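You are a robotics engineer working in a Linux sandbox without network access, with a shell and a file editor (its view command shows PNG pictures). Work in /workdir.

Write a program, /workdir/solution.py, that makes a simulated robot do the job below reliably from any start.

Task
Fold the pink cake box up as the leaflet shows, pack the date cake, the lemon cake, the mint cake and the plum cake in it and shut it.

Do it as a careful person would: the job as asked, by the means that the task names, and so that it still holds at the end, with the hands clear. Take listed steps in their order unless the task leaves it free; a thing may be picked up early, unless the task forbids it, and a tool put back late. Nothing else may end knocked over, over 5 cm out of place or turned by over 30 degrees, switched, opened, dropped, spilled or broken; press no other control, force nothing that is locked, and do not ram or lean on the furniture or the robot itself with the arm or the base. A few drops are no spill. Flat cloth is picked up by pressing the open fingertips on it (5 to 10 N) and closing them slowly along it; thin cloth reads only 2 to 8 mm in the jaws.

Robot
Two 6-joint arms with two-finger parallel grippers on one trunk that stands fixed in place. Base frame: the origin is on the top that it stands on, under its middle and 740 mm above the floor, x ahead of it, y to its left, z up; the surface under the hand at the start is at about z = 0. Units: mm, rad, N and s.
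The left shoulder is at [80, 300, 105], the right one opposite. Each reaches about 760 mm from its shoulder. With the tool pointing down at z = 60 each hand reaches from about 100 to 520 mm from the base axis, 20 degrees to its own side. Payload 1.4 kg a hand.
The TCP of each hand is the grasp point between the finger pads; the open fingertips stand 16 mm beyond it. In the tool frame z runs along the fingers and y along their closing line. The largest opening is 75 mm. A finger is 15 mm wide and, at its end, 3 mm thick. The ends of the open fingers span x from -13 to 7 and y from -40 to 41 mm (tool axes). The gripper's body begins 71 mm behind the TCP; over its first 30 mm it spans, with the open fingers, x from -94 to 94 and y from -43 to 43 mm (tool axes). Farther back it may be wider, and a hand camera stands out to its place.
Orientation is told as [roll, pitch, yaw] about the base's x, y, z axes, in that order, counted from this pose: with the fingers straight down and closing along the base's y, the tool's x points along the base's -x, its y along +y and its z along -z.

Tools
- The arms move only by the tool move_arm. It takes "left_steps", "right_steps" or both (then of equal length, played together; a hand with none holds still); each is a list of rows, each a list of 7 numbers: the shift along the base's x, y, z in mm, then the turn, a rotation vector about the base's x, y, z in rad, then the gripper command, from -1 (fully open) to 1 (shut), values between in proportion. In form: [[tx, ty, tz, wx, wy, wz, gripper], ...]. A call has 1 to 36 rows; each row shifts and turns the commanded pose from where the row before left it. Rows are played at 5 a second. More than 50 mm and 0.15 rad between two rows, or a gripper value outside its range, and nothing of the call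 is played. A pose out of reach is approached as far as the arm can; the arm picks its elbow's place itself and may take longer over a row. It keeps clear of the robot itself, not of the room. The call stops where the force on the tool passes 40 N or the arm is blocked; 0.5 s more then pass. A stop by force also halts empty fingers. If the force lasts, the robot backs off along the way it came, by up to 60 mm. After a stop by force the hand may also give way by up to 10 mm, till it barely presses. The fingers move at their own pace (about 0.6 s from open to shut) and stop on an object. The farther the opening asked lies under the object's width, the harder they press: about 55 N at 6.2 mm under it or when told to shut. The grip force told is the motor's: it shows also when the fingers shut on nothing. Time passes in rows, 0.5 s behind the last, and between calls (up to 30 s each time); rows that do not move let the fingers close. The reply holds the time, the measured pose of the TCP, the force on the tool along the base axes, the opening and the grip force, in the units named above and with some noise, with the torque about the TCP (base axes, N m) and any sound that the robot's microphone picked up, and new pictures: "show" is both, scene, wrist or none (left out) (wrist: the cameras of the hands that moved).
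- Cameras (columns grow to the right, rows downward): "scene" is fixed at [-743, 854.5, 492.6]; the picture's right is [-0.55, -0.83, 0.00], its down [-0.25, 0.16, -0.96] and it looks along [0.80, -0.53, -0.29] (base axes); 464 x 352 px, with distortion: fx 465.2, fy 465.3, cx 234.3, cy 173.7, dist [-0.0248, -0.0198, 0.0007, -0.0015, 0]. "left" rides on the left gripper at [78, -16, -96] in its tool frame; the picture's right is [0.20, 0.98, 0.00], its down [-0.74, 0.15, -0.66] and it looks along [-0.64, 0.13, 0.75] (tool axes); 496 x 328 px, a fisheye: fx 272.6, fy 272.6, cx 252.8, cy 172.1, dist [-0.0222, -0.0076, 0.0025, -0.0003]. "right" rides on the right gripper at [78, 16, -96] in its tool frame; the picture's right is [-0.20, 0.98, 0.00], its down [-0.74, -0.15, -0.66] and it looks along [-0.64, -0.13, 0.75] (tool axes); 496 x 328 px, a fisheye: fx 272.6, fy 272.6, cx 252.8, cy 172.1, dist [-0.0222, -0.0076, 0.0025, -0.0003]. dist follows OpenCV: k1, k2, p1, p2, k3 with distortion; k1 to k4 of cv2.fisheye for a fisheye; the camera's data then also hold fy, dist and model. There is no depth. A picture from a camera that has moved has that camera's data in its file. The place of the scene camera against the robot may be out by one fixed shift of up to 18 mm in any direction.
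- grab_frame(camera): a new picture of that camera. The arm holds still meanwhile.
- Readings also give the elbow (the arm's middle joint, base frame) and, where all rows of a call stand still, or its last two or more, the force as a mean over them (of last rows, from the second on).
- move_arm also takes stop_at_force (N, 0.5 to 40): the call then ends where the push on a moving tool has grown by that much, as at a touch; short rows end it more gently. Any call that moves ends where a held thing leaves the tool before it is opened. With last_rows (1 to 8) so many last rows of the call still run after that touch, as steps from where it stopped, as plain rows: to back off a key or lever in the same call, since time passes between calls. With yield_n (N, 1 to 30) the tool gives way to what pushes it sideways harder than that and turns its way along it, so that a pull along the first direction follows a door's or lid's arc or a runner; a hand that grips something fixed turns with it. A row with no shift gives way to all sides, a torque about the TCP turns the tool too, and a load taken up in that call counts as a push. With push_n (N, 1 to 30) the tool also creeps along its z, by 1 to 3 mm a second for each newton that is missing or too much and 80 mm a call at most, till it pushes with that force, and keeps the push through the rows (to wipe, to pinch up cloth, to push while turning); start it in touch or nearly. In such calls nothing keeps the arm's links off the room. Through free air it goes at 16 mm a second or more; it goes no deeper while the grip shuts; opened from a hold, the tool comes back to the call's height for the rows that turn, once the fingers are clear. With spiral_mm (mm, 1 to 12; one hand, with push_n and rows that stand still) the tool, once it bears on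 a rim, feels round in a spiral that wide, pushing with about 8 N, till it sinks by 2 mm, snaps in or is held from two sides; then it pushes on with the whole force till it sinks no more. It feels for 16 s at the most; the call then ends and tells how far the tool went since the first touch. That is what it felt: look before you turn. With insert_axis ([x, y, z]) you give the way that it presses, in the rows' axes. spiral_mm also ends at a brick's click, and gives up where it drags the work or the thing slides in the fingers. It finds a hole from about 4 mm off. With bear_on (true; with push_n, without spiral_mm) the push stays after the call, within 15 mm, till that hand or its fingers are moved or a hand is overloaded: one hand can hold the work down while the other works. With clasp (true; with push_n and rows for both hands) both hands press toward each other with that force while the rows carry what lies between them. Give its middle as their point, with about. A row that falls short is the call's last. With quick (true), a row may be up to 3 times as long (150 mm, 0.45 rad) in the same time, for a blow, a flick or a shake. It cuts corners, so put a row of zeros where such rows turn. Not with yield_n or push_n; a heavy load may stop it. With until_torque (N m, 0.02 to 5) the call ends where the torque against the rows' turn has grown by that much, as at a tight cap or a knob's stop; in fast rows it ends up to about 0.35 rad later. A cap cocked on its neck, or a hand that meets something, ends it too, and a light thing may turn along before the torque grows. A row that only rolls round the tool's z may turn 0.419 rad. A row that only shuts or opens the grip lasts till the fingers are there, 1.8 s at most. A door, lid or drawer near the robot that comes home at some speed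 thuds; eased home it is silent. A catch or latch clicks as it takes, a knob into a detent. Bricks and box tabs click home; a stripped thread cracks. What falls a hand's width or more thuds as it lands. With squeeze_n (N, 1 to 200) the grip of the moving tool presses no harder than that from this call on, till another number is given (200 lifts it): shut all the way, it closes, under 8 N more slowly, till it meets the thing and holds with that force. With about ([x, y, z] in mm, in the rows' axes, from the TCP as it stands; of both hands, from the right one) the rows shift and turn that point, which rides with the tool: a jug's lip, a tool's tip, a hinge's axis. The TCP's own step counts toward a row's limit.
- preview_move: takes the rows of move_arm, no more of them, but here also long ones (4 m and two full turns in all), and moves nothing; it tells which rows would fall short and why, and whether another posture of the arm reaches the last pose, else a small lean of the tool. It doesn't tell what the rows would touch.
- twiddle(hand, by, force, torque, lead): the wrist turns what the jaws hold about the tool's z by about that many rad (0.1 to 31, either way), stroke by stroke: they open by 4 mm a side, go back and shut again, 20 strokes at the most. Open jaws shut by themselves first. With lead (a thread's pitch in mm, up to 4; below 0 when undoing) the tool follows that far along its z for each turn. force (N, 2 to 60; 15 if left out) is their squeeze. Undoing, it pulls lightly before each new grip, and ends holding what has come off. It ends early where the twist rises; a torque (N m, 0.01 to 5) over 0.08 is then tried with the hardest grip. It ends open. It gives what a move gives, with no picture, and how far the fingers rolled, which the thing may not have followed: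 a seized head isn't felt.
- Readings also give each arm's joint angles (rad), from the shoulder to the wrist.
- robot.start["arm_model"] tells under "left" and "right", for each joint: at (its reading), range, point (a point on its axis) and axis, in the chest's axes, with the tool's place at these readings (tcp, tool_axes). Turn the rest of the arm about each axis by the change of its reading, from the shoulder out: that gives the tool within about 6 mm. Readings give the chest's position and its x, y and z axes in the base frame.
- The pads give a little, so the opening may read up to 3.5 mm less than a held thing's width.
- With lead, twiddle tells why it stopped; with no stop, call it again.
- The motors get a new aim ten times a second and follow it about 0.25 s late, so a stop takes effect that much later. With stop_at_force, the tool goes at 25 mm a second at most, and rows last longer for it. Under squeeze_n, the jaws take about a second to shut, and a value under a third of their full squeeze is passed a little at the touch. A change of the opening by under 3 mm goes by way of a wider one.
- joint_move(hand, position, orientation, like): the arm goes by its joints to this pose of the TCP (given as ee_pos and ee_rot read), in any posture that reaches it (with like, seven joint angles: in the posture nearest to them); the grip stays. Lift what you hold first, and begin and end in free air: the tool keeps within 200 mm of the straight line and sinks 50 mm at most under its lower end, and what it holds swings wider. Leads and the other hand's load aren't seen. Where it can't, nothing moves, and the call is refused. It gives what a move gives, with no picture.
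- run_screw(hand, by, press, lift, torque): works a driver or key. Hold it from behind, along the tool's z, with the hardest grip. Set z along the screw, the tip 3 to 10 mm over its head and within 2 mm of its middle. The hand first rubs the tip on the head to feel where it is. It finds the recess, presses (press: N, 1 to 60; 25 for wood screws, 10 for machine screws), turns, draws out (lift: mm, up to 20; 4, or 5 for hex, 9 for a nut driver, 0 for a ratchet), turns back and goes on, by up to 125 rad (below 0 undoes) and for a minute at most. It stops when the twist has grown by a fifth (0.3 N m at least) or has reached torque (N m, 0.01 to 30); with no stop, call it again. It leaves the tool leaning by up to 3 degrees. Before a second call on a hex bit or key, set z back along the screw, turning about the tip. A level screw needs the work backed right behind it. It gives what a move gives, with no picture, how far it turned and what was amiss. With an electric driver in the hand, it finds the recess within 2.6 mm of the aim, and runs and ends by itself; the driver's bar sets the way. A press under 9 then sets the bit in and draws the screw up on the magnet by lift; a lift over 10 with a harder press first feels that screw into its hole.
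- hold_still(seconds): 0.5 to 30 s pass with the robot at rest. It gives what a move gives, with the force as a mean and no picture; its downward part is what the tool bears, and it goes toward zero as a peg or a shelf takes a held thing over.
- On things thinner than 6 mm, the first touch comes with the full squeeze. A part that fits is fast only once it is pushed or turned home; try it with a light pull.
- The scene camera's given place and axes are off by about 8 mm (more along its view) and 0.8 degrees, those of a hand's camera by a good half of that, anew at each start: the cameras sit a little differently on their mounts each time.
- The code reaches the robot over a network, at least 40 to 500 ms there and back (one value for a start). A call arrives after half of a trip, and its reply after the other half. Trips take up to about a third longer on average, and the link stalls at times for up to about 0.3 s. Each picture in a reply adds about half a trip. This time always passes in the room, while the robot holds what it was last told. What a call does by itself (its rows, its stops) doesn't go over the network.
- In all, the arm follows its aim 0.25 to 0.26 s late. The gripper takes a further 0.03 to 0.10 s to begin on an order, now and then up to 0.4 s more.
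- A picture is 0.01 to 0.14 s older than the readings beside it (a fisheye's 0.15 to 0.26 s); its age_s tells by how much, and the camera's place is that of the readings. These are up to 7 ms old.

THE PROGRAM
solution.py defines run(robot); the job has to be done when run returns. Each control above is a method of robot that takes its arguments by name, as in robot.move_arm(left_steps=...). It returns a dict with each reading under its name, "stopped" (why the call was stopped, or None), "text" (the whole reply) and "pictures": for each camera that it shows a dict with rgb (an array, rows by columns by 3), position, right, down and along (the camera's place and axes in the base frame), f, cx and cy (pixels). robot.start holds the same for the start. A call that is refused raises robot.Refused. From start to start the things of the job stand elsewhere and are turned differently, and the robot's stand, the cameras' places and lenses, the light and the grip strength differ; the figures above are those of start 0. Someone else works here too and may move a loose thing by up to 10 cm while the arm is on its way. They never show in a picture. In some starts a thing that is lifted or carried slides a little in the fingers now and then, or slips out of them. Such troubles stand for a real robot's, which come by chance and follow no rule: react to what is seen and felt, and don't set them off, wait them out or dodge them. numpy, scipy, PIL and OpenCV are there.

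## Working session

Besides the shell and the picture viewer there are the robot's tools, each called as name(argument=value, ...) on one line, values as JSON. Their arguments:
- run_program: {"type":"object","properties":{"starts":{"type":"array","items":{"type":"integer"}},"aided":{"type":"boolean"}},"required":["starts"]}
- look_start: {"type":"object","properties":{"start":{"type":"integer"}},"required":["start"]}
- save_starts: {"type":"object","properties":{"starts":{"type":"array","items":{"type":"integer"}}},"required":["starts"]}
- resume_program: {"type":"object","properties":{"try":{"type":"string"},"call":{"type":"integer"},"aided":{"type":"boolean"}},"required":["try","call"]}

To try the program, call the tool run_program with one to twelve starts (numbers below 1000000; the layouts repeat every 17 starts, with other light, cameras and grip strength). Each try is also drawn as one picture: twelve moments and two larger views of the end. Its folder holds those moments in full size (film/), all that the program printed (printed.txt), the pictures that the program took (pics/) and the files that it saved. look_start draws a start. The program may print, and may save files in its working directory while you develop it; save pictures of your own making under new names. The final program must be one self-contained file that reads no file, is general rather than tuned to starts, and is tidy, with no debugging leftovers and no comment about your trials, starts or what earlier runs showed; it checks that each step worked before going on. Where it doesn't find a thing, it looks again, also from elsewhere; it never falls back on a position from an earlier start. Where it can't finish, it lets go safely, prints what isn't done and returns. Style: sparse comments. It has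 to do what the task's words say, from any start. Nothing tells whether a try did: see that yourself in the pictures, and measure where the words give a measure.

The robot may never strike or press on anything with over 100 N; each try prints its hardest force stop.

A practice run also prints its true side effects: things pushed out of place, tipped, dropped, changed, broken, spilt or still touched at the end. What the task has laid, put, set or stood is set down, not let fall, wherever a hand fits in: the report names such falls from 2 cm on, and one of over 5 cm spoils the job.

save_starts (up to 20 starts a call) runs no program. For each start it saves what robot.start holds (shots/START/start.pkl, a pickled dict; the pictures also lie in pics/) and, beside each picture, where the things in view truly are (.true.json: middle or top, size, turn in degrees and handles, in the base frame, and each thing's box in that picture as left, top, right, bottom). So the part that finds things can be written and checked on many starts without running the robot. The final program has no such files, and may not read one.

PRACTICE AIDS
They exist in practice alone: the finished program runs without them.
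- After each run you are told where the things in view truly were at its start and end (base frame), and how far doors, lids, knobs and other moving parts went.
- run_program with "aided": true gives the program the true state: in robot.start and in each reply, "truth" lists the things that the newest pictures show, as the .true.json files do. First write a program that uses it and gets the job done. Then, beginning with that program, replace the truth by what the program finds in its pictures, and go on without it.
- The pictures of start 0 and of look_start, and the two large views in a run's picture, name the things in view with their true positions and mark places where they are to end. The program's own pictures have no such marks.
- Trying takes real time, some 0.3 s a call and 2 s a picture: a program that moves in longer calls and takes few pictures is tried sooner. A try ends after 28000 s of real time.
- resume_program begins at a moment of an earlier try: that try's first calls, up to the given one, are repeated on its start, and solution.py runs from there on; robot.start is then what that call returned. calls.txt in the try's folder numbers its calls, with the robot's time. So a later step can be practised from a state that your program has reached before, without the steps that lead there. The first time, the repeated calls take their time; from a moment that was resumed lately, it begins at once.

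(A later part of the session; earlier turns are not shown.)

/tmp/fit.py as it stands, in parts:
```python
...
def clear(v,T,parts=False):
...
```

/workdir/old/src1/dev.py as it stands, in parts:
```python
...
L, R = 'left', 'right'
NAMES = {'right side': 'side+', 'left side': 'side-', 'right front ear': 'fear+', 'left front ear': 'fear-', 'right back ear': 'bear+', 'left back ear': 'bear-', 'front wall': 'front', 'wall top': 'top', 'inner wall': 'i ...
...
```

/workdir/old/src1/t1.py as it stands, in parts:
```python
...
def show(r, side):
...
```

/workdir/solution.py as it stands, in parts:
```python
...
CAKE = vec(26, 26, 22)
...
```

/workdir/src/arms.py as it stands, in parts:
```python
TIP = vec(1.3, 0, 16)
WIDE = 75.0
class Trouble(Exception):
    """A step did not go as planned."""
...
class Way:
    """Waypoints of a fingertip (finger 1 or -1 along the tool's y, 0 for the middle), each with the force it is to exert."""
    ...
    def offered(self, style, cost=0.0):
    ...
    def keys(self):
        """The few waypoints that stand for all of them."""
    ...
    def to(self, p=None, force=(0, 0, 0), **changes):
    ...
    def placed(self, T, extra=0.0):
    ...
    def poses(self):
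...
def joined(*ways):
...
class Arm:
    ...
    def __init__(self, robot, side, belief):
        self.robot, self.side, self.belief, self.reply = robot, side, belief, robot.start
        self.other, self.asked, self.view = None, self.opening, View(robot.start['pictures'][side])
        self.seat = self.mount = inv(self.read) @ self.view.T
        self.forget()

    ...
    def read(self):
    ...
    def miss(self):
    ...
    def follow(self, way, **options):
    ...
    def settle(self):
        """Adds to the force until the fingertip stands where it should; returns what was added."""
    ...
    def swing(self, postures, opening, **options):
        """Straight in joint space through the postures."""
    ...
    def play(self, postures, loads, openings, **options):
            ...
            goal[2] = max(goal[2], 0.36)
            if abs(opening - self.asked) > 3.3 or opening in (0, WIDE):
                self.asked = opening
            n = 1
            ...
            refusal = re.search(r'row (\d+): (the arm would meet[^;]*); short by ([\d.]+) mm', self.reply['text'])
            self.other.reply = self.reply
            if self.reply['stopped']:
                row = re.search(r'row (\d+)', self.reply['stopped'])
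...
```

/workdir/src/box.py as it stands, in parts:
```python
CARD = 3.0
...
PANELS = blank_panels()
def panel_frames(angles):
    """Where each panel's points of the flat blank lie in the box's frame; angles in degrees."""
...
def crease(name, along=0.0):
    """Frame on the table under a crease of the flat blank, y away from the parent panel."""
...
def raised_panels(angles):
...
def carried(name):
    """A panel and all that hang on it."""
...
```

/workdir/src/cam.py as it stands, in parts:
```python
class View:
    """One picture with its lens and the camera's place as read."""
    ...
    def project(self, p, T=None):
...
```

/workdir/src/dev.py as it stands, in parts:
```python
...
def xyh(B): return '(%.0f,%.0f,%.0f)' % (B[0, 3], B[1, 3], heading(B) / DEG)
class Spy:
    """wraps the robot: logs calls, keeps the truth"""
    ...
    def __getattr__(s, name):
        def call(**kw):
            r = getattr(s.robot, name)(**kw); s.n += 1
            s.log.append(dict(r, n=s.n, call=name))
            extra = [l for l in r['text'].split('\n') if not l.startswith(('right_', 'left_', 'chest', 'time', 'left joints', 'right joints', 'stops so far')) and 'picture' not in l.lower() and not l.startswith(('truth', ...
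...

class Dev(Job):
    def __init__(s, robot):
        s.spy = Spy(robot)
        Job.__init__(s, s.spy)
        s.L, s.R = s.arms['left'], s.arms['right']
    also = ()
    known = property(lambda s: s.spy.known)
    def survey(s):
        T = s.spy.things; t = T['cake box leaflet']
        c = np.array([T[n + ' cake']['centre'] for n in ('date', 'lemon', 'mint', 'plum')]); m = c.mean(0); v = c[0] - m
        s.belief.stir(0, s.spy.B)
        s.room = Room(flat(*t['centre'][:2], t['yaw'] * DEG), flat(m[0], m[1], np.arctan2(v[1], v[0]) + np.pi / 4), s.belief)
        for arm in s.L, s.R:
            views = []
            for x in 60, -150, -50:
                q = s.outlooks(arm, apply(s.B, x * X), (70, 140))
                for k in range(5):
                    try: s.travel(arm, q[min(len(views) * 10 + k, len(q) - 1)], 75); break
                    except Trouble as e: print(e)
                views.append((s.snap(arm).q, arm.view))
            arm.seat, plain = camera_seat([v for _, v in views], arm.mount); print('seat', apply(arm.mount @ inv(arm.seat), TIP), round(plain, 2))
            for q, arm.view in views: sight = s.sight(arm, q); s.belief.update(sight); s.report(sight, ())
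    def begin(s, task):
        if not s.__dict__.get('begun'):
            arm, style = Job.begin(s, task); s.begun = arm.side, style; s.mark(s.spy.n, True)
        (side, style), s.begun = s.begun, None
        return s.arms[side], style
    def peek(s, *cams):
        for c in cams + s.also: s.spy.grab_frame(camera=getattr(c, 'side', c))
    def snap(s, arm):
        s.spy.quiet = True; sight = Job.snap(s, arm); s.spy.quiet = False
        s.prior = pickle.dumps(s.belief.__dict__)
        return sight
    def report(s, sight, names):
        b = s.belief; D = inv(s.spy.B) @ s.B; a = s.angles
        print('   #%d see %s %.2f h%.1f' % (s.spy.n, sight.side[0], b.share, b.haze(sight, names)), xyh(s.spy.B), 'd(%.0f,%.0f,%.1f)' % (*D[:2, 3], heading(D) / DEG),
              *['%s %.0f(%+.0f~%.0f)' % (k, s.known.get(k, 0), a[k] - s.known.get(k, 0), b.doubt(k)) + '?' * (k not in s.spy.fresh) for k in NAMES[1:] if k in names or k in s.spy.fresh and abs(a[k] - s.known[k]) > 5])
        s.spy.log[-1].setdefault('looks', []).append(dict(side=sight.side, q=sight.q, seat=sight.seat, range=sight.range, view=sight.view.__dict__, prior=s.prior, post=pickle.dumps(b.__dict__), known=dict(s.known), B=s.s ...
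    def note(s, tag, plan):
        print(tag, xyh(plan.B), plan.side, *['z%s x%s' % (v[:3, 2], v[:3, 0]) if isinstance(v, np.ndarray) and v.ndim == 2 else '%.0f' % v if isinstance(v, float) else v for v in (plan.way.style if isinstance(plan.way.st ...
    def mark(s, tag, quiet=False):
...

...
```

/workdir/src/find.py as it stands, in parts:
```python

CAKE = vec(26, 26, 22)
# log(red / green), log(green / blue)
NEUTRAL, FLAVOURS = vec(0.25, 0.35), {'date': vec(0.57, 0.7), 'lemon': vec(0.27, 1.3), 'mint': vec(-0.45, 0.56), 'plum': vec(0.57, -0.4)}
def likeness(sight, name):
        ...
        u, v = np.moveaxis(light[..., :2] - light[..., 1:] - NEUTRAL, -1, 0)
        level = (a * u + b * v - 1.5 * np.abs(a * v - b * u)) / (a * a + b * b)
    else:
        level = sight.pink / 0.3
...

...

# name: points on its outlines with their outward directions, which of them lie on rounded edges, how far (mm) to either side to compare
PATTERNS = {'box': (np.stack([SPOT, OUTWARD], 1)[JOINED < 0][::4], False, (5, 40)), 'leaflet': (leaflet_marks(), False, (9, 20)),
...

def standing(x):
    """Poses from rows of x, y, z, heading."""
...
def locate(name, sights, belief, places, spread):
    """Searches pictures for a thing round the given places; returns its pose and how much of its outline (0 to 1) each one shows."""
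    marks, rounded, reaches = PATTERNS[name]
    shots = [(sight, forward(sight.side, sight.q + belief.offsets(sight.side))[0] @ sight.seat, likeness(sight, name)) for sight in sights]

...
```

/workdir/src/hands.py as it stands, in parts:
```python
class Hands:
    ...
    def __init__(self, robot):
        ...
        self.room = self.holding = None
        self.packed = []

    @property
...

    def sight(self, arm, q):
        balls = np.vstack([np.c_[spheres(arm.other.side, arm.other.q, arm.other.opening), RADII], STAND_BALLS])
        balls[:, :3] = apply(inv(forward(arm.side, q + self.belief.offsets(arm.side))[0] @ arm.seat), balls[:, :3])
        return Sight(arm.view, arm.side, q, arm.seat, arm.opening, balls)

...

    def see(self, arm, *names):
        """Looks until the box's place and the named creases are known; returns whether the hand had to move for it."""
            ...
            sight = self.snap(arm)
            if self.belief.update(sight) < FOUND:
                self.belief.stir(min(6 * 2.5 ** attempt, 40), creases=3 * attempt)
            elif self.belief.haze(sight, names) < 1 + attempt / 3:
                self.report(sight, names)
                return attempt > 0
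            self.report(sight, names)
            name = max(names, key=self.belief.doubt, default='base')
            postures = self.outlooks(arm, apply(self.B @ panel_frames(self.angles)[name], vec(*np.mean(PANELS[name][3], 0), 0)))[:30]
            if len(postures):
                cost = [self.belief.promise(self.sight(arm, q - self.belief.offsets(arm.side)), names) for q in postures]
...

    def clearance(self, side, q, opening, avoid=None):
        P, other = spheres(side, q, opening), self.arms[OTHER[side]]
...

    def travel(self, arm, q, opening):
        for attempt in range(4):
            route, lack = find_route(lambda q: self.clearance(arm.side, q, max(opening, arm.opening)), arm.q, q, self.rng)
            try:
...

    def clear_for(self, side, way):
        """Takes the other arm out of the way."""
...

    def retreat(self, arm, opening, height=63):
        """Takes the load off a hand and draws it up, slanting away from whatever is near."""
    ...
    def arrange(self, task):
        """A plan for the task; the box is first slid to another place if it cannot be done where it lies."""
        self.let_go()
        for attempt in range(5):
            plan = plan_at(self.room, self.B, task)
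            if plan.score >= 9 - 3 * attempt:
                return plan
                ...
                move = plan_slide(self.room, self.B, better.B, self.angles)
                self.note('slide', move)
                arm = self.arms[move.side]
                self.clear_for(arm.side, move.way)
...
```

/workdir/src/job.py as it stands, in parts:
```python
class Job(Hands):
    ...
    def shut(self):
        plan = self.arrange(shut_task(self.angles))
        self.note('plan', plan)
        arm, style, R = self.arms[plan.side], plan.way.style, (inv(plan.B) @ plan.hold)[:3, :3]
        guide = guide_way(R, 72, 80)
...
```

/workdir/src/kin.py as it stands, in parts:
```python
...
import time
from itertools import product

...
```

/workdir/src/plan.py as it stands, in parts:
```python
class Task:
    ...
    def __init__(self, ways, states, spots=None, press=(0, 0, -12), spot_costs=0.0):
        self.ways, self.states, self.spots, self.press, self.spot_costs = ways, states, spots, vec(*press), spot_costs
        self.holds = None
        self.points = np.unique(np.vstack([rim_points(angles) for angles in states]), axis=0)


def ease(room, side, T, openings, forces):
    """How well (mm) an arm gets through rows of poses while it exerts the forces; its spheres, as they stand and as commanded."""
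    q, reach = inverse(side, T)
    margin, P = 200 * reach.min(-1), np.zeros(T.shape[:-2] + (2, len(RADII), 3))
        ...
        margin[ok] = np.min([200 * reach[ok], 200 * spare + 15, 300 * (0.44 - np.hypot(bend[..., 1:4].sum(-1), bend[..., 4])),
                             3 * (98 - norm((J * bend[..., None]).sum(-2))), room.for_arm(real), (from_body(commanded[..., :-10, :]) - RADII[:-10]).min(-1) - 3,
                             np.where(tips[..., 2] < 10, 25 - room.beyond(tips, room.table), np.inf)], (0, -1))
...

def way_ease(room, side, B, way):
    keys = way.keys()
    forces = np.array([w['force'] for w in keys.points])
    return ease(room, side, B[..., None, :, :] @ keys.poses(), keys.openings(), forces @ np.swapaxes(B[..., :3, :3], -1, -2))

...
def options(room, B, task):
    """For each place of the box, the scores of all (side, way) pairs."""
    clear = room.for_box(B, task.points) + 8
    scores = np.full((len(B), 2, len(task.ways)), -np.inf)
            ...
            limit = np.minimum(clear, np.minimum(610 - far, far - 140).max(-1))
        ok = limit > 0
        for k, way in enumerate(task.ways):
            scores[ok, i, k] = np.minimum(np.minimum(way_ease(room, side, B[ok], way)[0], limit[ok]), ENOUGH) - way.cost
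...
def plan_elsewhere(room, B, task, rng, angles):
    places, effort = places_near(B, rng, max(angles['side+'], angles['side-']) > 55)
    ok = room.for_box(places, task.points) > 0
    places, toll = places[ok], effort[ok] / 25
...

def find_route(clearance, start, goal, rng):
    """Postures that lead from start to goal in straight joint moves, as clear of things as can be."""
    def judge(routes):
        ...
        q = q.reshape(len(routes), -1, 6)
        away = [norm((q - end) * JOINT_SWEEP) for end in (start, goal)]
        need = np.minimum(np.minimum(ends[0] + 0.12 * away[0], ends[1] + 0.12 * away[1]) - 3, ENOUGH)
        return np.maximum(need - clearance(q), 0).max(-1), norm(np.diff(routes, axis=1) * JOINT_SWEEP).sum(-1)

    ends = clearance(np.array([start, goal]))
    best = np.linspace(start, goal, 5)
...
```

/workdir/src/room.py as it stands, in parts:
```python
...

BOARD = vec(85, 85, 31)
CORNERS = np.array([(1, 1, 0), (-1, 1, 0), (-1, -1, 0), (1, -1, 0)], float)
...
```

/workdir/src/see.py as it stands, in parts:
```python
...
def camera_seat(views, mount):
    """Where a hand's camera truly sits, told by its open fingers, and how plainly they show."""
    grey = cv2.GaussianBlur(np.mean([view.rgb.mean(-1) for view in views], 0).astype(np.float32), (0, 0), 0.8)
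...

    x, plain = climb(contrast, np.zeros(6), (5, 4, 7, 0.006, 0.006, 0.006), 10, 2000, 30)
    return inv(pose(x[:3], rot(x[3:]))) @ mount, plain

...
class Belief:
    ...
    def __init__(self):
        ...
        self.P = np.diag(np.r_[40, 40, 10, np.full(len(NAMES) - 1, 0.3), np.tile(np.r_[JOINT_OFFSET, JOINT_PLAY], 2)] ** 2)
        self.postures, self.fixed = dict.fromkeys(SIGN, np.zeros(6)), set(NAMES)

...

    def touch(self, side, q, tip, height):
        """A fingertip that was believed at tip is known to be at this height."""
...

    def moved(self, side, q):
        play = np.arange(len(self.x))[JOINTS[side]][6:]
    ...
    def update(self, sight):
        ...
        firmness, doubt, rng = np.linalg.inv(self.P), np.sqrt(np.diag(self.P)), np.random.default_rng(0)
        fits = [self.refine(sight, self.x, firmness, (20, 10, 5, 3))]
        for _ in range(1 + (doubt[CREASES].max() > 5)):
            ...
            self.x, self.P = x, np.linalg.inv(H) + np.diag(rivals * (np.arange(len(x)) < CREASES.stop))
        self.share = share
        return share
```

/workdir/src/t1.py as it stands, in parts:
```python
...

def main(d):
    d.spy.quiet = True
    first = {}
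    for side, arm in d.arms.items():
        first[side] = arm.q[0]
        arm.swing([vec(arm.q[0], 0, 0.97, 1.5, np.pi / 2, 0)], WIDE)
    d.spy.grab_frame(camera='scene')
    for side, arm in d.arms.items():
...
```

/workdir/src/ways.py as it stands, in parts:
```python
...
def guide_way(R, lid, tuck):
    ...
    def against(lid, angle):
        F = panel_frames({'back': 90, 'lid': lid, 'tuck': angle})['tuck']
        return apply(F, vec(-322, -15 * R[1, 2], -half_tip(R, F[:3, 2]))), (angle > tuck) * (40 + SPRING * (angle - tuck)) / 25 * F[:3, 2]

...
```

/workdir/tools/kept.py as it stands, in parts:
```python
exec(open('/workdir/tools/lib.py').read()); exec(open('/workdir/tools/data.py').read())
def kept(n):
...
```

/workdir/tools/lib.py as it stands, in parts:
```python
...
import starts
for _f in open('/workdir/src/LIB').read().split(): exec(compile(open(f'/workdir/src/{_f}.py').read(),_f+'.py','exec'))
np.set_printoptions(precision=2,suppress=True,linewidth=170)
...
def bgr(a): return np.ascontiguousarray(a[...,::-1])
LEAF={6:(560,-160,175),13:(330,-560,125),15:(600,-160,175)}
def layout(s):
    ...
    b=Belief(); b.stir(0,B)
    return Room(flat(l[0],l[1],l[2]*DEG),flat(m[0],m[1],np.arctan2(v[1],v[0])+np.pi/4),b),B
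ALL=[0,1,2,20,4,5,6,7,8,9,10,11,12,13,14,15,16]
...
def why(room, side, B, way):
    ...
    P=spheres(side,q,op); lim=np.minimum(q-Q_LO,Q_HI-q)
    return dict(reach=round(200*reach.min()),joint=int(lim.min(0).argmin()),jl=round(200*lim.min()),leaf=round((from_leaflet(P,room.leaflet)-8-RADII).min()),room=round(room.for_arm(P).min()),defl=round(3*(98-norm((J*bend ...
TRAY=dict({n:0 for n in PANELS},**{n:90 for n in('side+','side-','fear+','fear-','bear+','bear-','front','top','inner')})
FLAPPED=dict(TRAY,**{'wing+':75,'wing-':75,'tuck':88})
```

View /workdir/view/a.png

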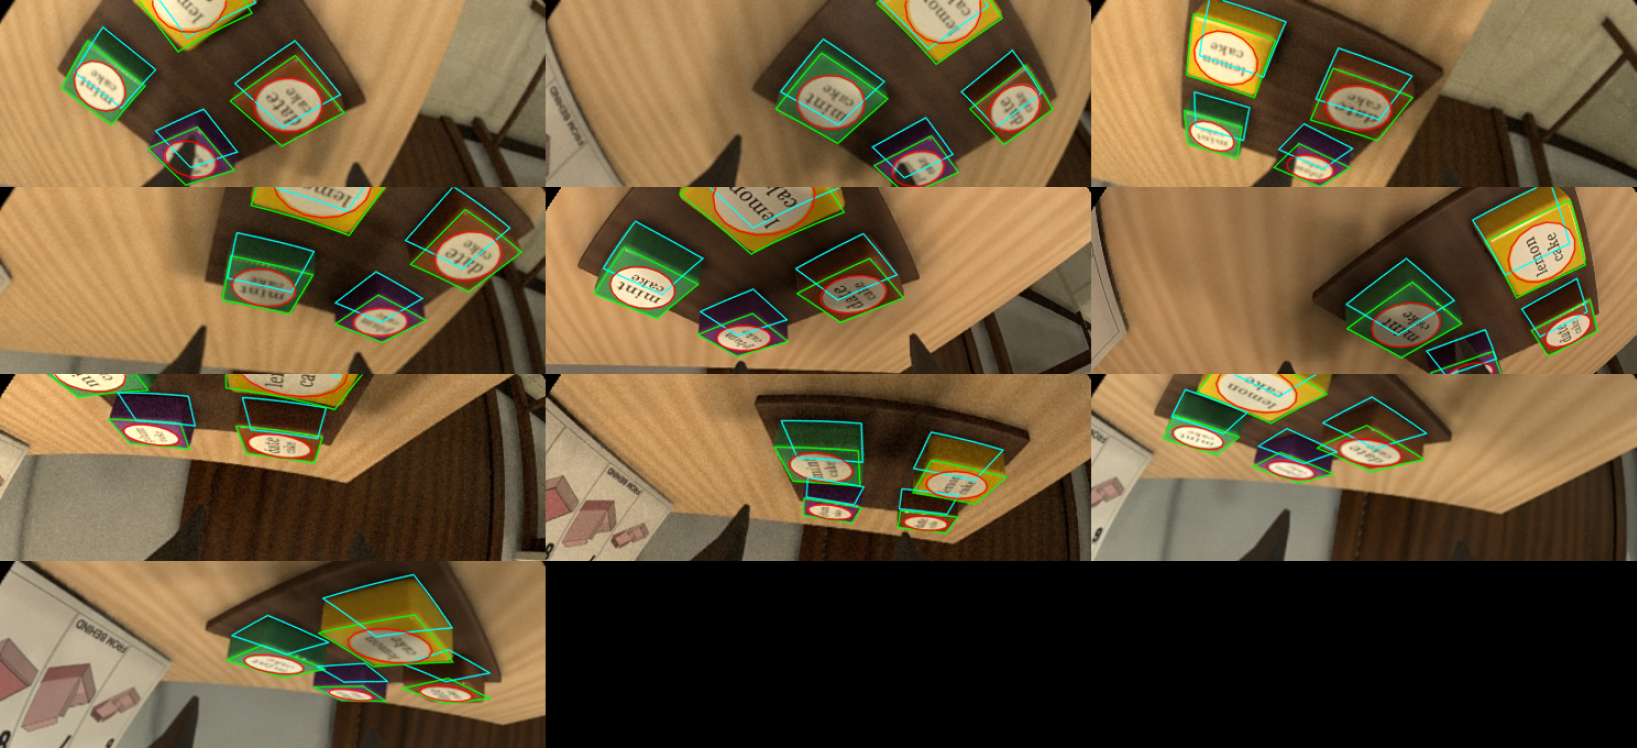

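```bash
cd /workdir && cp -r src src_109 && python3 - <<'E'
exec(open('/workdir/tools/ed.py').read())
cut('room',"BOARD = vec(85, 85, 31)",None,'''BOARD, CAKE = vec(85, 85, 9), vec(26, 26, 22)
CORNERS = np.array([(1, 1, 0), (-1, 1, 0), (-1, -1, 0), (1, -1, 0)], float)


def from_cakes(p, cakes):
    return np.min([from_block(apply(inv(C), p), -CAKE, CAKE) for C in cakes], 0, initial=np.inf)


class Room:
    """What stands on the table. The table itself is taken to reach only as far as things stand on it."""

    def __init__(self, things, belief, hands):
        self.leaflet, self.board, self.cakes = things['leaflet'], things['board'], {name: things[name] for name in FLAVOURS}
        self.belief, blank = belief, belief.box(belief.x)[0]
        feet = [foot + 55 * CORNERS for foot in (*FOOT.values(), 0 * X)]
        ground = np.vstack([apply(self.leaflet, CORNERS * LEAFLET), apply(self.board, CORNERS * BOARD), apply(blank, CORNERS * 130), *feet])
        self.table, self.air = (ConvexHull(p[:, :2]).equations for p in (ground, np.vstack([ground, apply(blank, CORNERS * 230), hands])))

    @staticmethod
    def beyond(p, edges):
        return (p[..., :2] @ edges[:, :2].T + edges[:, 2]).max(-1)

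    def from_board(self, p):
        return from_block(apply(inv(self.board), p), -BOARD, BOARD)

    def from_goods(self, p):
        d = np.full(p.shape[:-1], 50.0)
        low = p[..., 2] < 100
        d[low] = np.minimum(self.from_board(p[low]), from_cakes(p[low], self.cakes.values()))
        return np.maximum(d, p[..., 2] - BOARD[2] - CAKE[2])

    def gaps(self, P, busy=False):
        """Clearances of an arm's spheres from each kind of thing, the board and its cakes last; busy fingers may touch the table."""
        parts = ((lambda p: from_leaflet(p, self.leaflet) - 10, slice(None)), (lambda p: 55 - self.beyond(p, self.air), slice(None)),
                 (from_body, slice(-10)), (from_stand, slice(-7, None)), (lambda p: p[..., 2], slice(FINGERS * busy, None)), (self.from_goods, slice(-10)))
        return [(distance(P[..., part, :]) - RADII[part]).min(-1) for distance, part in parts]

    def for_box(self, B, points):
        """Least clearance of the box; flat card slides under the stand and may overhang a little."""
        p = apply(B, points)
        d = np.minimum(np.minimum(from_leaflet(p, self.leaflet) - 4, self.from_goods(p)), 70 - self.beyond(p, self.table))
        return np.minimum(d, np.where(points[:, 2] > 5, from_stand(p), np.inf)).min(-1)
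''')
sub('find',"CAKE = vec(26, 26, 22)\n","",
"        level = (a * u + b * v - 1.5 * np.abs(a * v - b * u)) / (a * a + b * b)\n","        level = 1.6 * (a * u + b * v - 1.2 * np.abs(a * v - b * u)) / (a * a + b * b) - 0.3\n",
"    marks, rounded, reaches = PATTERNS[name]\n","    marks, rounded, reaches = pattern(name, belief.box(belief.x)[1])\n")
cut('find',"# name: points on its","def standing",'''def box_marks(angles):
    F = np.array(list(panel_frames(angles).values())[1:])
    R = F[OWNER, :3, :3]
    plain = (JOINED < 0) | (dot(R[:, :, 2], F[JOINED, :3, 2]) < 0.8)
    return np.stack([dot(R, SPOT[:, None]) + F[OWNER, :3, 3], dot(R, OUTWARD[:, None])], 1)[plain][::4]


def pattern(name, angles):
    """Points on a thing's outlines with their outward directions, which of them lie on rounded edges, and how far (mm) to either side to compare."""
    if name in FLAVOURS:
        return *cake_marks(), (1.8, 7)
    if name == 'board':
        return square(85, range(-60, 61, 30)) + [5 * Z, 0 * Z], False, (4, 14)
    return (leaflet_marks(), False, (9, 20)) if name == 'leaflet' else (box_marks(angles), False, (5, 40))


''')
sub('plan',"        self.holds = None\n","        self.holds, self.sides, self.keep_free = None, SIGN, []\n",
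"for angles in states]), axis=0)\n",'''for angles in states]), axis=0)

    def room_at(self, room, B):
        p = apply(B, self.points[self.points[:, 2] > 20])
        return np.min([room.for_box(B, self.points), *(norm(p - ball[:3]).min(-1) - ball[3] for ball in self.keep_free)], 0)
''',
"def ease(room, side, T, openings, forces):","def ease(room, side, T, openings, forces, at_cakes=False):",
"room.for_arm(real), (from_body","*room.gaps(real, True)[:-1 if at_cakes else None],\n                             (from_body",
"def way_ease(room, side, B, way):","def way_ease(room, side, B, way, at_cakes=False):",
"np.swapaxes(B[..., :3, :3], -1, -2))","np.swapaxes(B[..., :3, :3], -1, -2), at_cakes)",
"    clear = room.for_box(B, task.points) + 8","    clear = task.room_at(room, B) + 8",
"        ok = limit > 0\n","        ok = (limit > 0) & (side in task.sides)\n",
"    ok = room.for_box(places, task.points) > 0","    ok = task.room_at(room, places) > 0",
"def find_route(clearance, start","def find_route(gaps, start",
"        away = [norm((q - end) * JOINT_SWEEP) for end in (start, goal)]","        away = [norm((q - end) * JOINT_SWEEP)[..., None] for end in (start, goal)]",
"np.maximum(need - clearance(q), 0).max(-1), norm","np.maximum(need - gaps(q), 0).max((1, 2)), norm",
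"    ends = clearance(np","    ends = gaps(np")
cut('see',"    def touch(","    def moved",'''    def suspect(self, B=None, **angles):
        """Notes another state that the next pictures are to be tried against."""
        B, angles = self.box(self.x)[0] if B is None else B, dict(self.box(self.x)[1], **angles)
        self.suspects.append([B[0, 3], B[1, 3], self.x[2] + wrap(heading(B) - self.x[2] * DEG) / DEG, *(angles[name] for name in NAMES[1:])])

''')
sub('see',"self.postures, self.fixed = dict.fromkeys(SIGN, np.zeros(6)), set(NAMES)","self.postures, self.fixed, self.suspects = dict.fromkeys(SIGN, np.zeros(6)), set(NAMES), []",
"        fits = [self.refine(sight, self.x, firmness, (20, 10, 5, 3))]","        fits = [self.refine(sight, np.r_[x, self.x[len(x):]], firmness, (20, 10, 5, 3)) for x in [self.x, *self.suspects]]",
"        self.share = share\n","",
"told by its open fingers, and how plainly they show.","told by its open fingers.",
"    x, plain = climb(contrast, np.zeros(6), (5, 4, 7, 0.006, 0.006, 0.006), 10, 2000, 30)","    x = climb(contrast, np.zeros(6), (5, 4, 7, 0.006, 0.006, 0.006), 10, 2000, 30)[0]",
"@ mount, plain","@ mount")
sub('arms',"        self.other, self.asked, self.view = None, self.opening, View(robot.start['pictures'][side])\n",
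"        self.other, self.asked, self.view = None, self.opening, View(robot.start['pictures'][side])\n        self.laden, self.clicks = False, 0\n",
"            if abs(opening - self.asked) > 3.3 or opening in (0, WIDE):\n                self.asked = opening","            if self.laden or abs(opening - self.asked) > 3.3 or opening in (0, WIDE):\n                self.asked = 0 if self.laden else opening",
"            self.other.reply = self.reply\n","            self.other.reply, self.clicks = self.reply, self.clicks + self.reply['text'].count('click')\n")
sub('hands',"        self.packed = []\n","        self.attempt = 0\n",
"    def sight(self, arm, q):","    def sight(self, arm, q, view=None):","Sight(arm.view, arm.side","Sight(view or arm.view, arm.side",
"find_route(lambda q: self.clearance(arm.side, q,","find_route(lambda q: self.gaps(arm.side, q,",
"                self.note('slide', move)\n","","            self.note('plan', plan)\n","",
"        self.let_go()\n        for attempt in range(5):","        self.let_go()\n        for way in task.ways:\n            way.cost += self.rng.uniform(0, 2 * min(self.setbacks, 4))\n        for attempt in range(5):")
sub('hands',"        self.attempt = 0\n","        self.setbacks = 0\n")
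cut('hands',"            if self.belief.update(sight) < FOUND:","            name = max(names",'''            if self.belief.update(sight) < FOUND:
                self.belief.stir(min(6 * 2.5 ** attempt, 40), creases=3 * attempt)
                if attempt:
                    places = seeds(self.B[:3, 3], 140, 20, heading(self.B) / DEG + np.arange(-36, 37, 12))
                    self.belief.suspect(locate('box', [sight], self.belief, places, (15, 15, 0, 0.1))[0])
            elif self.belief.haze(sight, names) < 1 + attempt / 3:
                self.belief.suspects.clear()
                return attempt > 0
''')
cut('hands',"    def clearance(","    def travel",'''    def gaps(self, side, q, opening, avoid=None):
        P, other = spheres(side, q, opening), self.arms[OTHER[side]]
        P[..., :FINGERS, 2] -= 10 * self.arms[side].laden
        avoid = spheres(other.side, other.q, other.opening)[None] if avoid is None else avoid
        box = (from_panels(apply(inv(self.B), P), self.angles, raised_panels(self.angles)) - RADII).min(-1)
        tucked = norm((P[..., :-10, :] - FOOT[side])[..., :2]).min(-1) - 20
        return np.stack([*self.room.gaps(P), np.minimum(box + 5, 99), tucked, *(between_arms(P, a) for a in avoid)], -1)

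    def clearance(self, side, q, opening, avoid=None):
        return self.gaps(side, q, opening, avoid).min(-1)

''')
cut('hands',"    def clear_for","    def retreat",'''    def park(self, arm, avoid=None):
        spots = [FOOT[arm.side] + (r * np.cos(az), r * np.sin(az), z) for az in np.arange(-2.2, 2.3, 0.2) for r in (170, 240, 330) for z in (-15, 30)]
        q, reach = inverse(arm.side, np.concatenate([pointing(arm.side, np.array(spots), 10, 0, roll) for roll in (0, 80, -80)]))
        q = q[reach > 0.05]
        worth = 20 * np.minimum(self.clearance(arm.side, q, arm.opening, avoid), 45) - norm((q - arm.q) * JOINT_SWEEP)
        self.travel(arm, q[worth.argmax()], arm.at['opening'])

    def clear_for(self, side, way):
        """Takes the other arm out of the way."""
        arm = self.arms[OTHER[side]]
        q = np.vstack([inverse(side, way.keys().poses())[0], self.arms[side].q])
        avoid = spheres(side, np.vstack([q, (q[0] + q[-1]) / 2]), WIDE)
        if min(between_arms(spheres(arm.side, arm.q, arm.opening), a) for a in avoid) < 40:
            self.park(arm, avoid)

''')
open('/workdir/src/survey.py','w').write('''

LOOKOUT = vec(0, 0, 0.97, 1.5, np.pi / 2, 0)
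# turn of the arm toward the other one, roll of the hand
LOOKS = [((0, 1.75), (0, 0), (0.87, 0), (0.87, -1.75), (0.25, -1.75)), ((0.55, -0.9), (0.45, 0), (0.6, 1.75), (0.25, 0.9))]


def find_blank(sights, belief):
    def fit(B):
        trial = Belief()
        trial.stir(0, B)
        return np.mean([trial.update(sights[k]) for k in np.argsort(-shares)[:2]]), B

    B, shares = locate('box', sights, belief, seeds(200 * X, 560, 40, range(0, 360, 12)), (20, 20, 0, 0.1))
    share, B = max(fit(B), fit(B @ flat(-151.5, 0, np.pi)), key=lambda pair: pair[0])
    if share < 0.7:
        raise Trouble('the box was not found')
    belief.stir(0, B)
    counts = np.array([len(belief.slopes(sight, belief.x)[1]) for sight in sights])
    for k in np.argsort(-counts)[:sum(counts > 40)]:
        belief.update(sights[k])


def find_things(sights, belief, things=None):
    things = dict(things or {name: locate(name, sights, belief, seeds(300 * X, 750, step, turns), (15, 15, 0, 0.1))[0]
                             for name, step, turns in (('leaflet', 30, range(0, 360, 10)), ('board', 20, range(0, 90, 15)))})
    for name in 'leaflet', 'board':
        places = seeds(things[name][:3, 3], 260, 10, heading(things[name]) / DEG + vec(-4, 0, 4))
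        things[name], shares = locate(name, sights, belief, places, (8, 8, 0, 0.04))
        if shares.sum() < 0.4:
            raise Trouble(f'the {name} was not found')
    for name in FLAVOURS:
        things[name] = locate(name, sights, belief, seeds(apply(things['board'], BOARD * Z), 100, 10, (0, 45)), (6, 6, 0, 0.3))[0]
    return things


class Survey(Hands):
    def survey(self):
        """Looks round from above all that stands on the table, then at the box from near, which also tells each arm's errors."""
        hands = np.vstack([arm.tip() + 40 * CORNERS for arm in self.arms.values()])
        lookouts, sights = {arm: np.r_[arm.q[0], LOOKOUT[1:]] for arm in self.arms.values()}, []
        for arm, q in lookouts.items():
            arm.swing([q], WIDE)
        for looks in LOOKS:
            for arm, q in lookouts.items():
                shots = []
                for turn, roll in looks:
                    arm.swing([q + (turn, 0, 0, 0, 0, roll)], WIDE)
                    shots.append(self.snap(arm))
                arm.seat = camera_seat([shot.view for shot in shots], arm.mount)
                sights += [self.sight(arm, shot.q, shot.view) for shot in shots]
            try:
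                find_blank(sights, self.belief)
                things = find_things(sights, self.belief)
                break
            except Trouble:
                if looks is LOOKS[-1]:
                    raise
        self.room = Room(things, self.belief, hands)
        for arm in self.arms.values():
            for x in 60, -150:
                with suppress(Trouble):
                    self.look_at(arm, apply(self.B, x * X))
                    sights.append(self.snap(arm))
                    self.belief.update(sights[-1])
        self.room = Room(find_things(sights, self.belief, things), self.belief, hands)
''')
sub('kin',"from itertools import product","from contextlib import suppress\nfrom itertools import product")
sub('hands',"    def see(self, arm, *names):",'''    def look_at(self, arm, target):
        """Brings a camera over a point, with no panel in between."""
        q = self.outlooks(arm, target)[:150]
        if not len(q):
            raise Trouble(f'the {arm.side} hand finds no place to look from')
        rays = (forward(arm.side, q)[0] @ arm.seat)[:, :3, 3] - target
        line = apply(inv(self.B), target + np.linspace(0.1, 1, 25)[:, None, None] * rays)
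        hidden = from_panels(line, self.angles, raised_panels(self.angles)).min(0) < 12
        cost = 500 * hidden + 2 * norm(rays[:, :2]) + norm(rays) + norm((q - arm.q) * JOINT_SWEEP) / 3
        self.travel(arm, q[cost.argmin()], WIDE)

    def see(self, arm, *names):''')
open('/workdir/src/cakes.py','w').write('''

SLOTS = np.array([pose((sx * (33 + dx) - 2, sy * (33 + dy), CARD)) for sx, sy, dx, dy in product((1, -1), (1, -1), (0, 7), (0, 7))])
TILTS = vec(0, 12, 22, 30, 36, 41, 46, 50)
GRASPS = np.array([[flat(0, 0, k * np.pi / 2) @ pose((np.interp(tilt, (0, 36, 50), (0, 5, 0)), 0, np.interp(tilt, (0, 36, 50), (7, 10, 13))), rot(-tilt * DEG * Y) @ DOWN) @ pose(-TIP)
                    for k in range(4)] for tilt in TILTS])
LIFT = 66 * Z


def nearer_side(p):
    return min(SIGN, key=lambda side: norm(p - FOOT[side]))


def turned_like(C, model):
    """The one of a cake's four like poses that is turned most like the model."""
    return C @ flat(0, 0, np.round((heading(model) - heading(C)) / (np.pi / 2)) * np.pi / 2)


def best_grasps(room, side, places, others):
    """For each place of a cake and each tilt: how easy the best grasp is, and the tool's pose in it."""
    B, angles = room.belief.box(room.belief.x)
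    T = places[:, None, None] @ GRASPS
    margin, P = ease(room, side, np.stack([T, pose(LIFT) @ T], -3), 56, 0 * Z, True)
    ok = margin > 0
    P = P[ok][..., 0, :, :]
    gaps = np.min([from_panels(apply(inv(B), P), angles, raised_panels(angles)), from_cakes(P, others), room.from_board(P)], 0) - RADII
    gaps[..., :FINGERS] += 14
    margin[ok] = np.minimum(np.minimum(margin[ok], gaps.min((-1, -2))), ENOUGH)
    return margin.max(-1), np.take_along_axis(T, margin.argmax(-1)[..., None, None, None], 2)[:, :, 0]


def free_spots(room, side, others):
    """Places on the table where an arm can set a cake down for a new grasp."""
    B, angles = room.belief.box(room.belief.x)
    spots = np.array([flat(*FOOT[side][:2], az) @ pose(r * X) for r in range(280, 601, 25) for az in np.arange(-1.6, 1.6, 25 / r)])
    p = spots[:, :3, 3]
    gaps = [from_panels(apply(inv(B), p), angles, PANELS) - 10, from_cakes(p, others), room.from_board(p), from_body(p),
            from_leaflet(p, room.leaflet), 25 - room.beyond(p, room.table)]
    return spots[np.min(gaps, 0) > 50]


def plan_carry(room, side, C, places, others, worth):
    """Score, arm, place and the two tool poses with which a cake is best carried to one of the places."""
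    if not len(places):
        return -np.inf,
    (here, picks), (there, drops) = (best_grasps(room, side, spots, others) for spots in (C[None], places))
    margin = np.minimum(here, there)
    scores = np.where(margin > 2, np.minimum(margin, 18) - TILTS / 10 + worth[:, None], -np.inf)
    k, tilt = np.unravel_index(scores.argmax(), scores.shape)
    return scores[k, tilt], side, places[k], picks[0, tilt], drops[k, tilt]


def plan_packing(room, C, others):
    """How a cake gets into the box, or else to a place from where it can; None if it cannot be picked up."""
    slots = room.belief.box(room.belief.x)[0] @ SLOTS
    gap = from_cakes(slots[:, :3, 3], others) - CAKE[0]
    slots, worth = slots[gap > 4], (2 * np.minimum(gap, 10) - np.abs(SLOTS[:, :2, 3] + (2, 0)).sum(-1) + 66)[gap > 4]
    plans = [plan_carry(room, side, C, slots, others, worth) for side in SIGN]
    if max(plan[0] for plan in plans) < 4 and len(slots):
        ends = {side: best_grasps(room, side, slots, others)[0].max(0) for side in SIGN}
        for side in SIGN:
            spots = free_spots(room, side, [C, *others])
            onward = np.max([np.minimum(best_grasps(room, taker, spots, others)[0], ends[taker]).max(-1) for taker in SIGN], 0)
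            worth = np.minimum(onward, 20) - 30 - norm(spots[:, :3, 3] - C[:3, 3]) / 100
            plans.append(plan_carry(room, side, C, spots[onward > 6], others, worth[onward > 6]))
    score, *plan = max(plans, key=lambda plan: plan[0])
    return plan if score > -np.inf else None


def pack_task(room, angles):
    """The box has to lie where an arm reaches all its corners, and not in the way to the cakes."""
    side = nearer_side(room.board[:3, 3])
    ways = []
    for tilt, grasps in zip(TILTS[:3], GRASPS):
        for grasp in grasps:
            way = Way(grasp[:3, :3], 60)
            for slot, lift in product(SLOTS[::4], (0, LIFT)):
                way.to(apply(slot @ grasp, TIP) + lift)
            ways.append(way.offered(tilt))
    task = Task(clear_ways(ways, angles, set(PANELS) - set(carried('lid'))), [angles])
    task.sides = side,
    for C in room.cakes.values():
        q, reach = inverse(side, np.array([pointing(side, apply(C, 10 * Z), tilt) for tilt in range(10, 75, 4)]))
        task.keep_free += list(np.c_[spheres(side, q[np.argmax(reach > 0.08)], WIDE), RADII + 15][FINGERS:])
    return task


def plan_pull(room, C, others):
    """An arm and its way to draw a far cake nearer with the fingertips on its top."""
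    side = nearer_side(C[:3, 3])
    top, home = apply(C, CAKE * Z), unit((FOOT[side] - C[:3, 3]) * (1, 1, 0))
    goal = apply(room.board, np.clip(apply(inv(room.board), top + 105 * home), -55, 55))
    best = Plan()
    for tilt, roll in product((40, 50, 58, 64, 70), (0, 40, -40, 80, -80)):
        first, last = (pointing(side, p - 3 * home + 3 * Z, tilt, 0, roll) for p in (top, goal))
        way = Way(first[:3, :3]).to(apply(first, TIP) + 45 * Z).to(apply(first, TIP), speed=8).to(force=-5 * Z).to(force=-5 * Z)
        way.to(apply(last, TIP), 2 * home - 5 * Z, R=last[:3, :3]).to(force=-5 * Z).to().to(apply(last, TIP) + 45 * Z, speed=20)
        margin, P = way_ease(room, side, np.eye(4)[None], way, True)
        score = min(margin[0], 18, (from_cakes(P[0, :, 0], others) - RADII)[:, FINGERS:].min()) - tilt / 10 - abs(roll) / 40
        if score > best.score:
            best = Plan(score, C, side, way.offered((tilt, roll)))
    return best
''')
open('/workdir/src/job.py','w').write('''

# crease: the angle that it must keep, how far it is bent for that at first
BENDS = {'side+': (77, 133), 'side-': (77, 133), 'wing+': (88, 152), 'wing-': (88, 152), 'tuck': (66, 126)}
TRAY = 'front', 'top', 'inner', 'side+', 'side-', 'fear+', 'fear-'


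class Job(Survey):
    """Each step does one piece of its work and looks at the result; it returns True once nothing is left to do."""

    def __init__(self, robot):
        super().__init__(robot)
        self.tops, self.packed, self.rounds, self.raised = {name: top for name, (_, top) in BENDS.items()}, {}, 0, False
        ears = 'fear+', 'fear-', 'bear+', 'bear-'
        self.steps = [(what, step, name) for what, step, names in (
            ('folding the sides up', Job.fold_flap, ('side+', 'side-')), ('folding the ears in', Job.fold_ear, ears),
            ('rolling the front wall in', Job.fold_front, ('front',)), ("folding the lid's wings and flap up", Job.fold_flap, ('wing+', 'wing-', 'tuck')),
            ('raising the back wall', Job.fold_back, ('back',)), ('packing the cakes', Job.pack, (1, 2, 3, 4)),
            ('shutting the lid', Job.shut, ('lid',))) for name in names]

    def work(self):
        while self.steps:
            self.achieve(*self.steps[0][1:])
            del self.steps[0]

    def achieve(self, step, name):
        trouble, self.setbacks = None, 0
        for self.rounds in range(10):
            try:
                if trouble:
                    self.recover(name)
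                    trouble = None
                if step(self, name):
                    return
                self.setbacks += self.rounds > 0
            except Trouble as error:
                trouble, self.setbacks = error, self.setbacks + 1
        raise trouble or Trouble('the card does not stay as it is folded')

    def withdraw(self):
        """Lets go of everything and lifts both hands clear."""
        for arm in sorted(self.arms.values(), key=lambda arm: arm is self.holding):
            arm.laden = False
            self.retreat(arm, 0 if arm.opening < 1 else min(arm.opening + 25, WIDE))
        self.holding = None
        for arm in self.arms.values():
            with suppress(Trouble):
                self.park(arm)

    def recover(self, name):
        self.withdraw()
        names = [name] if name in PANELS and name not in self.belief.fixed else []
        self.after(self.arms[nearer_side(self.B[:3, 3])], 15, **{name: (self.angles[name], 25) for name in names})

    def after(self, arm, shift=4, **expected):
        """Looks at what a piece of work has done; expected: crease -> (angle, doubt)."""
        self.belief.suspect()
        self.belief.stir(shift, creases=2)
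        for name, (angle, doubt) in expected.items():
            self.belief.expect(name, angle, doubt)
        return self.see(arm, *[name for name in expected if expected[name][1] > 8])

    def nudge(self, arm, H, down, against):
        """Brings a pad against a flat panel's edge; returns the crease's frame as the finger has felt it."""
        self.approach(arm, down.placed(H))
        arm.follow(down.placed(H))
        H = pose(np.clip(arm.miss[2], -8, 8) * Z) @ H
        arm.follow(against.placed(H))
        return pose(np.clip(arm.miss, -8, 8)) @ H

    def pry(self, name):
        w, middle, _ = FLAPS[name]
        arm, (R, push) = self.begin(pry_task(name, self.angles))
        start = self.B
        for _ in range(3):
            H = self.nudge(arm, self.B @ crease(name, middle), *nudge_way(w, R, push))
            arm.follow(pry_way(w, R, push).placed(H))
            self.after(arm, **{name: (20, 20)}, **({'top': (8, 10)} if name == 'front' else {}))
            if self.gapes(name) or norm(apply(inv(start) @ self.B, 150 * CORNERS) - 150 * CORNERS).max() > 25:
                break

    def gapes(self, name):
        if name == 'front':
            return front_edge(*self.front_state())[2] > 28 or self.front_state()[1] > 60
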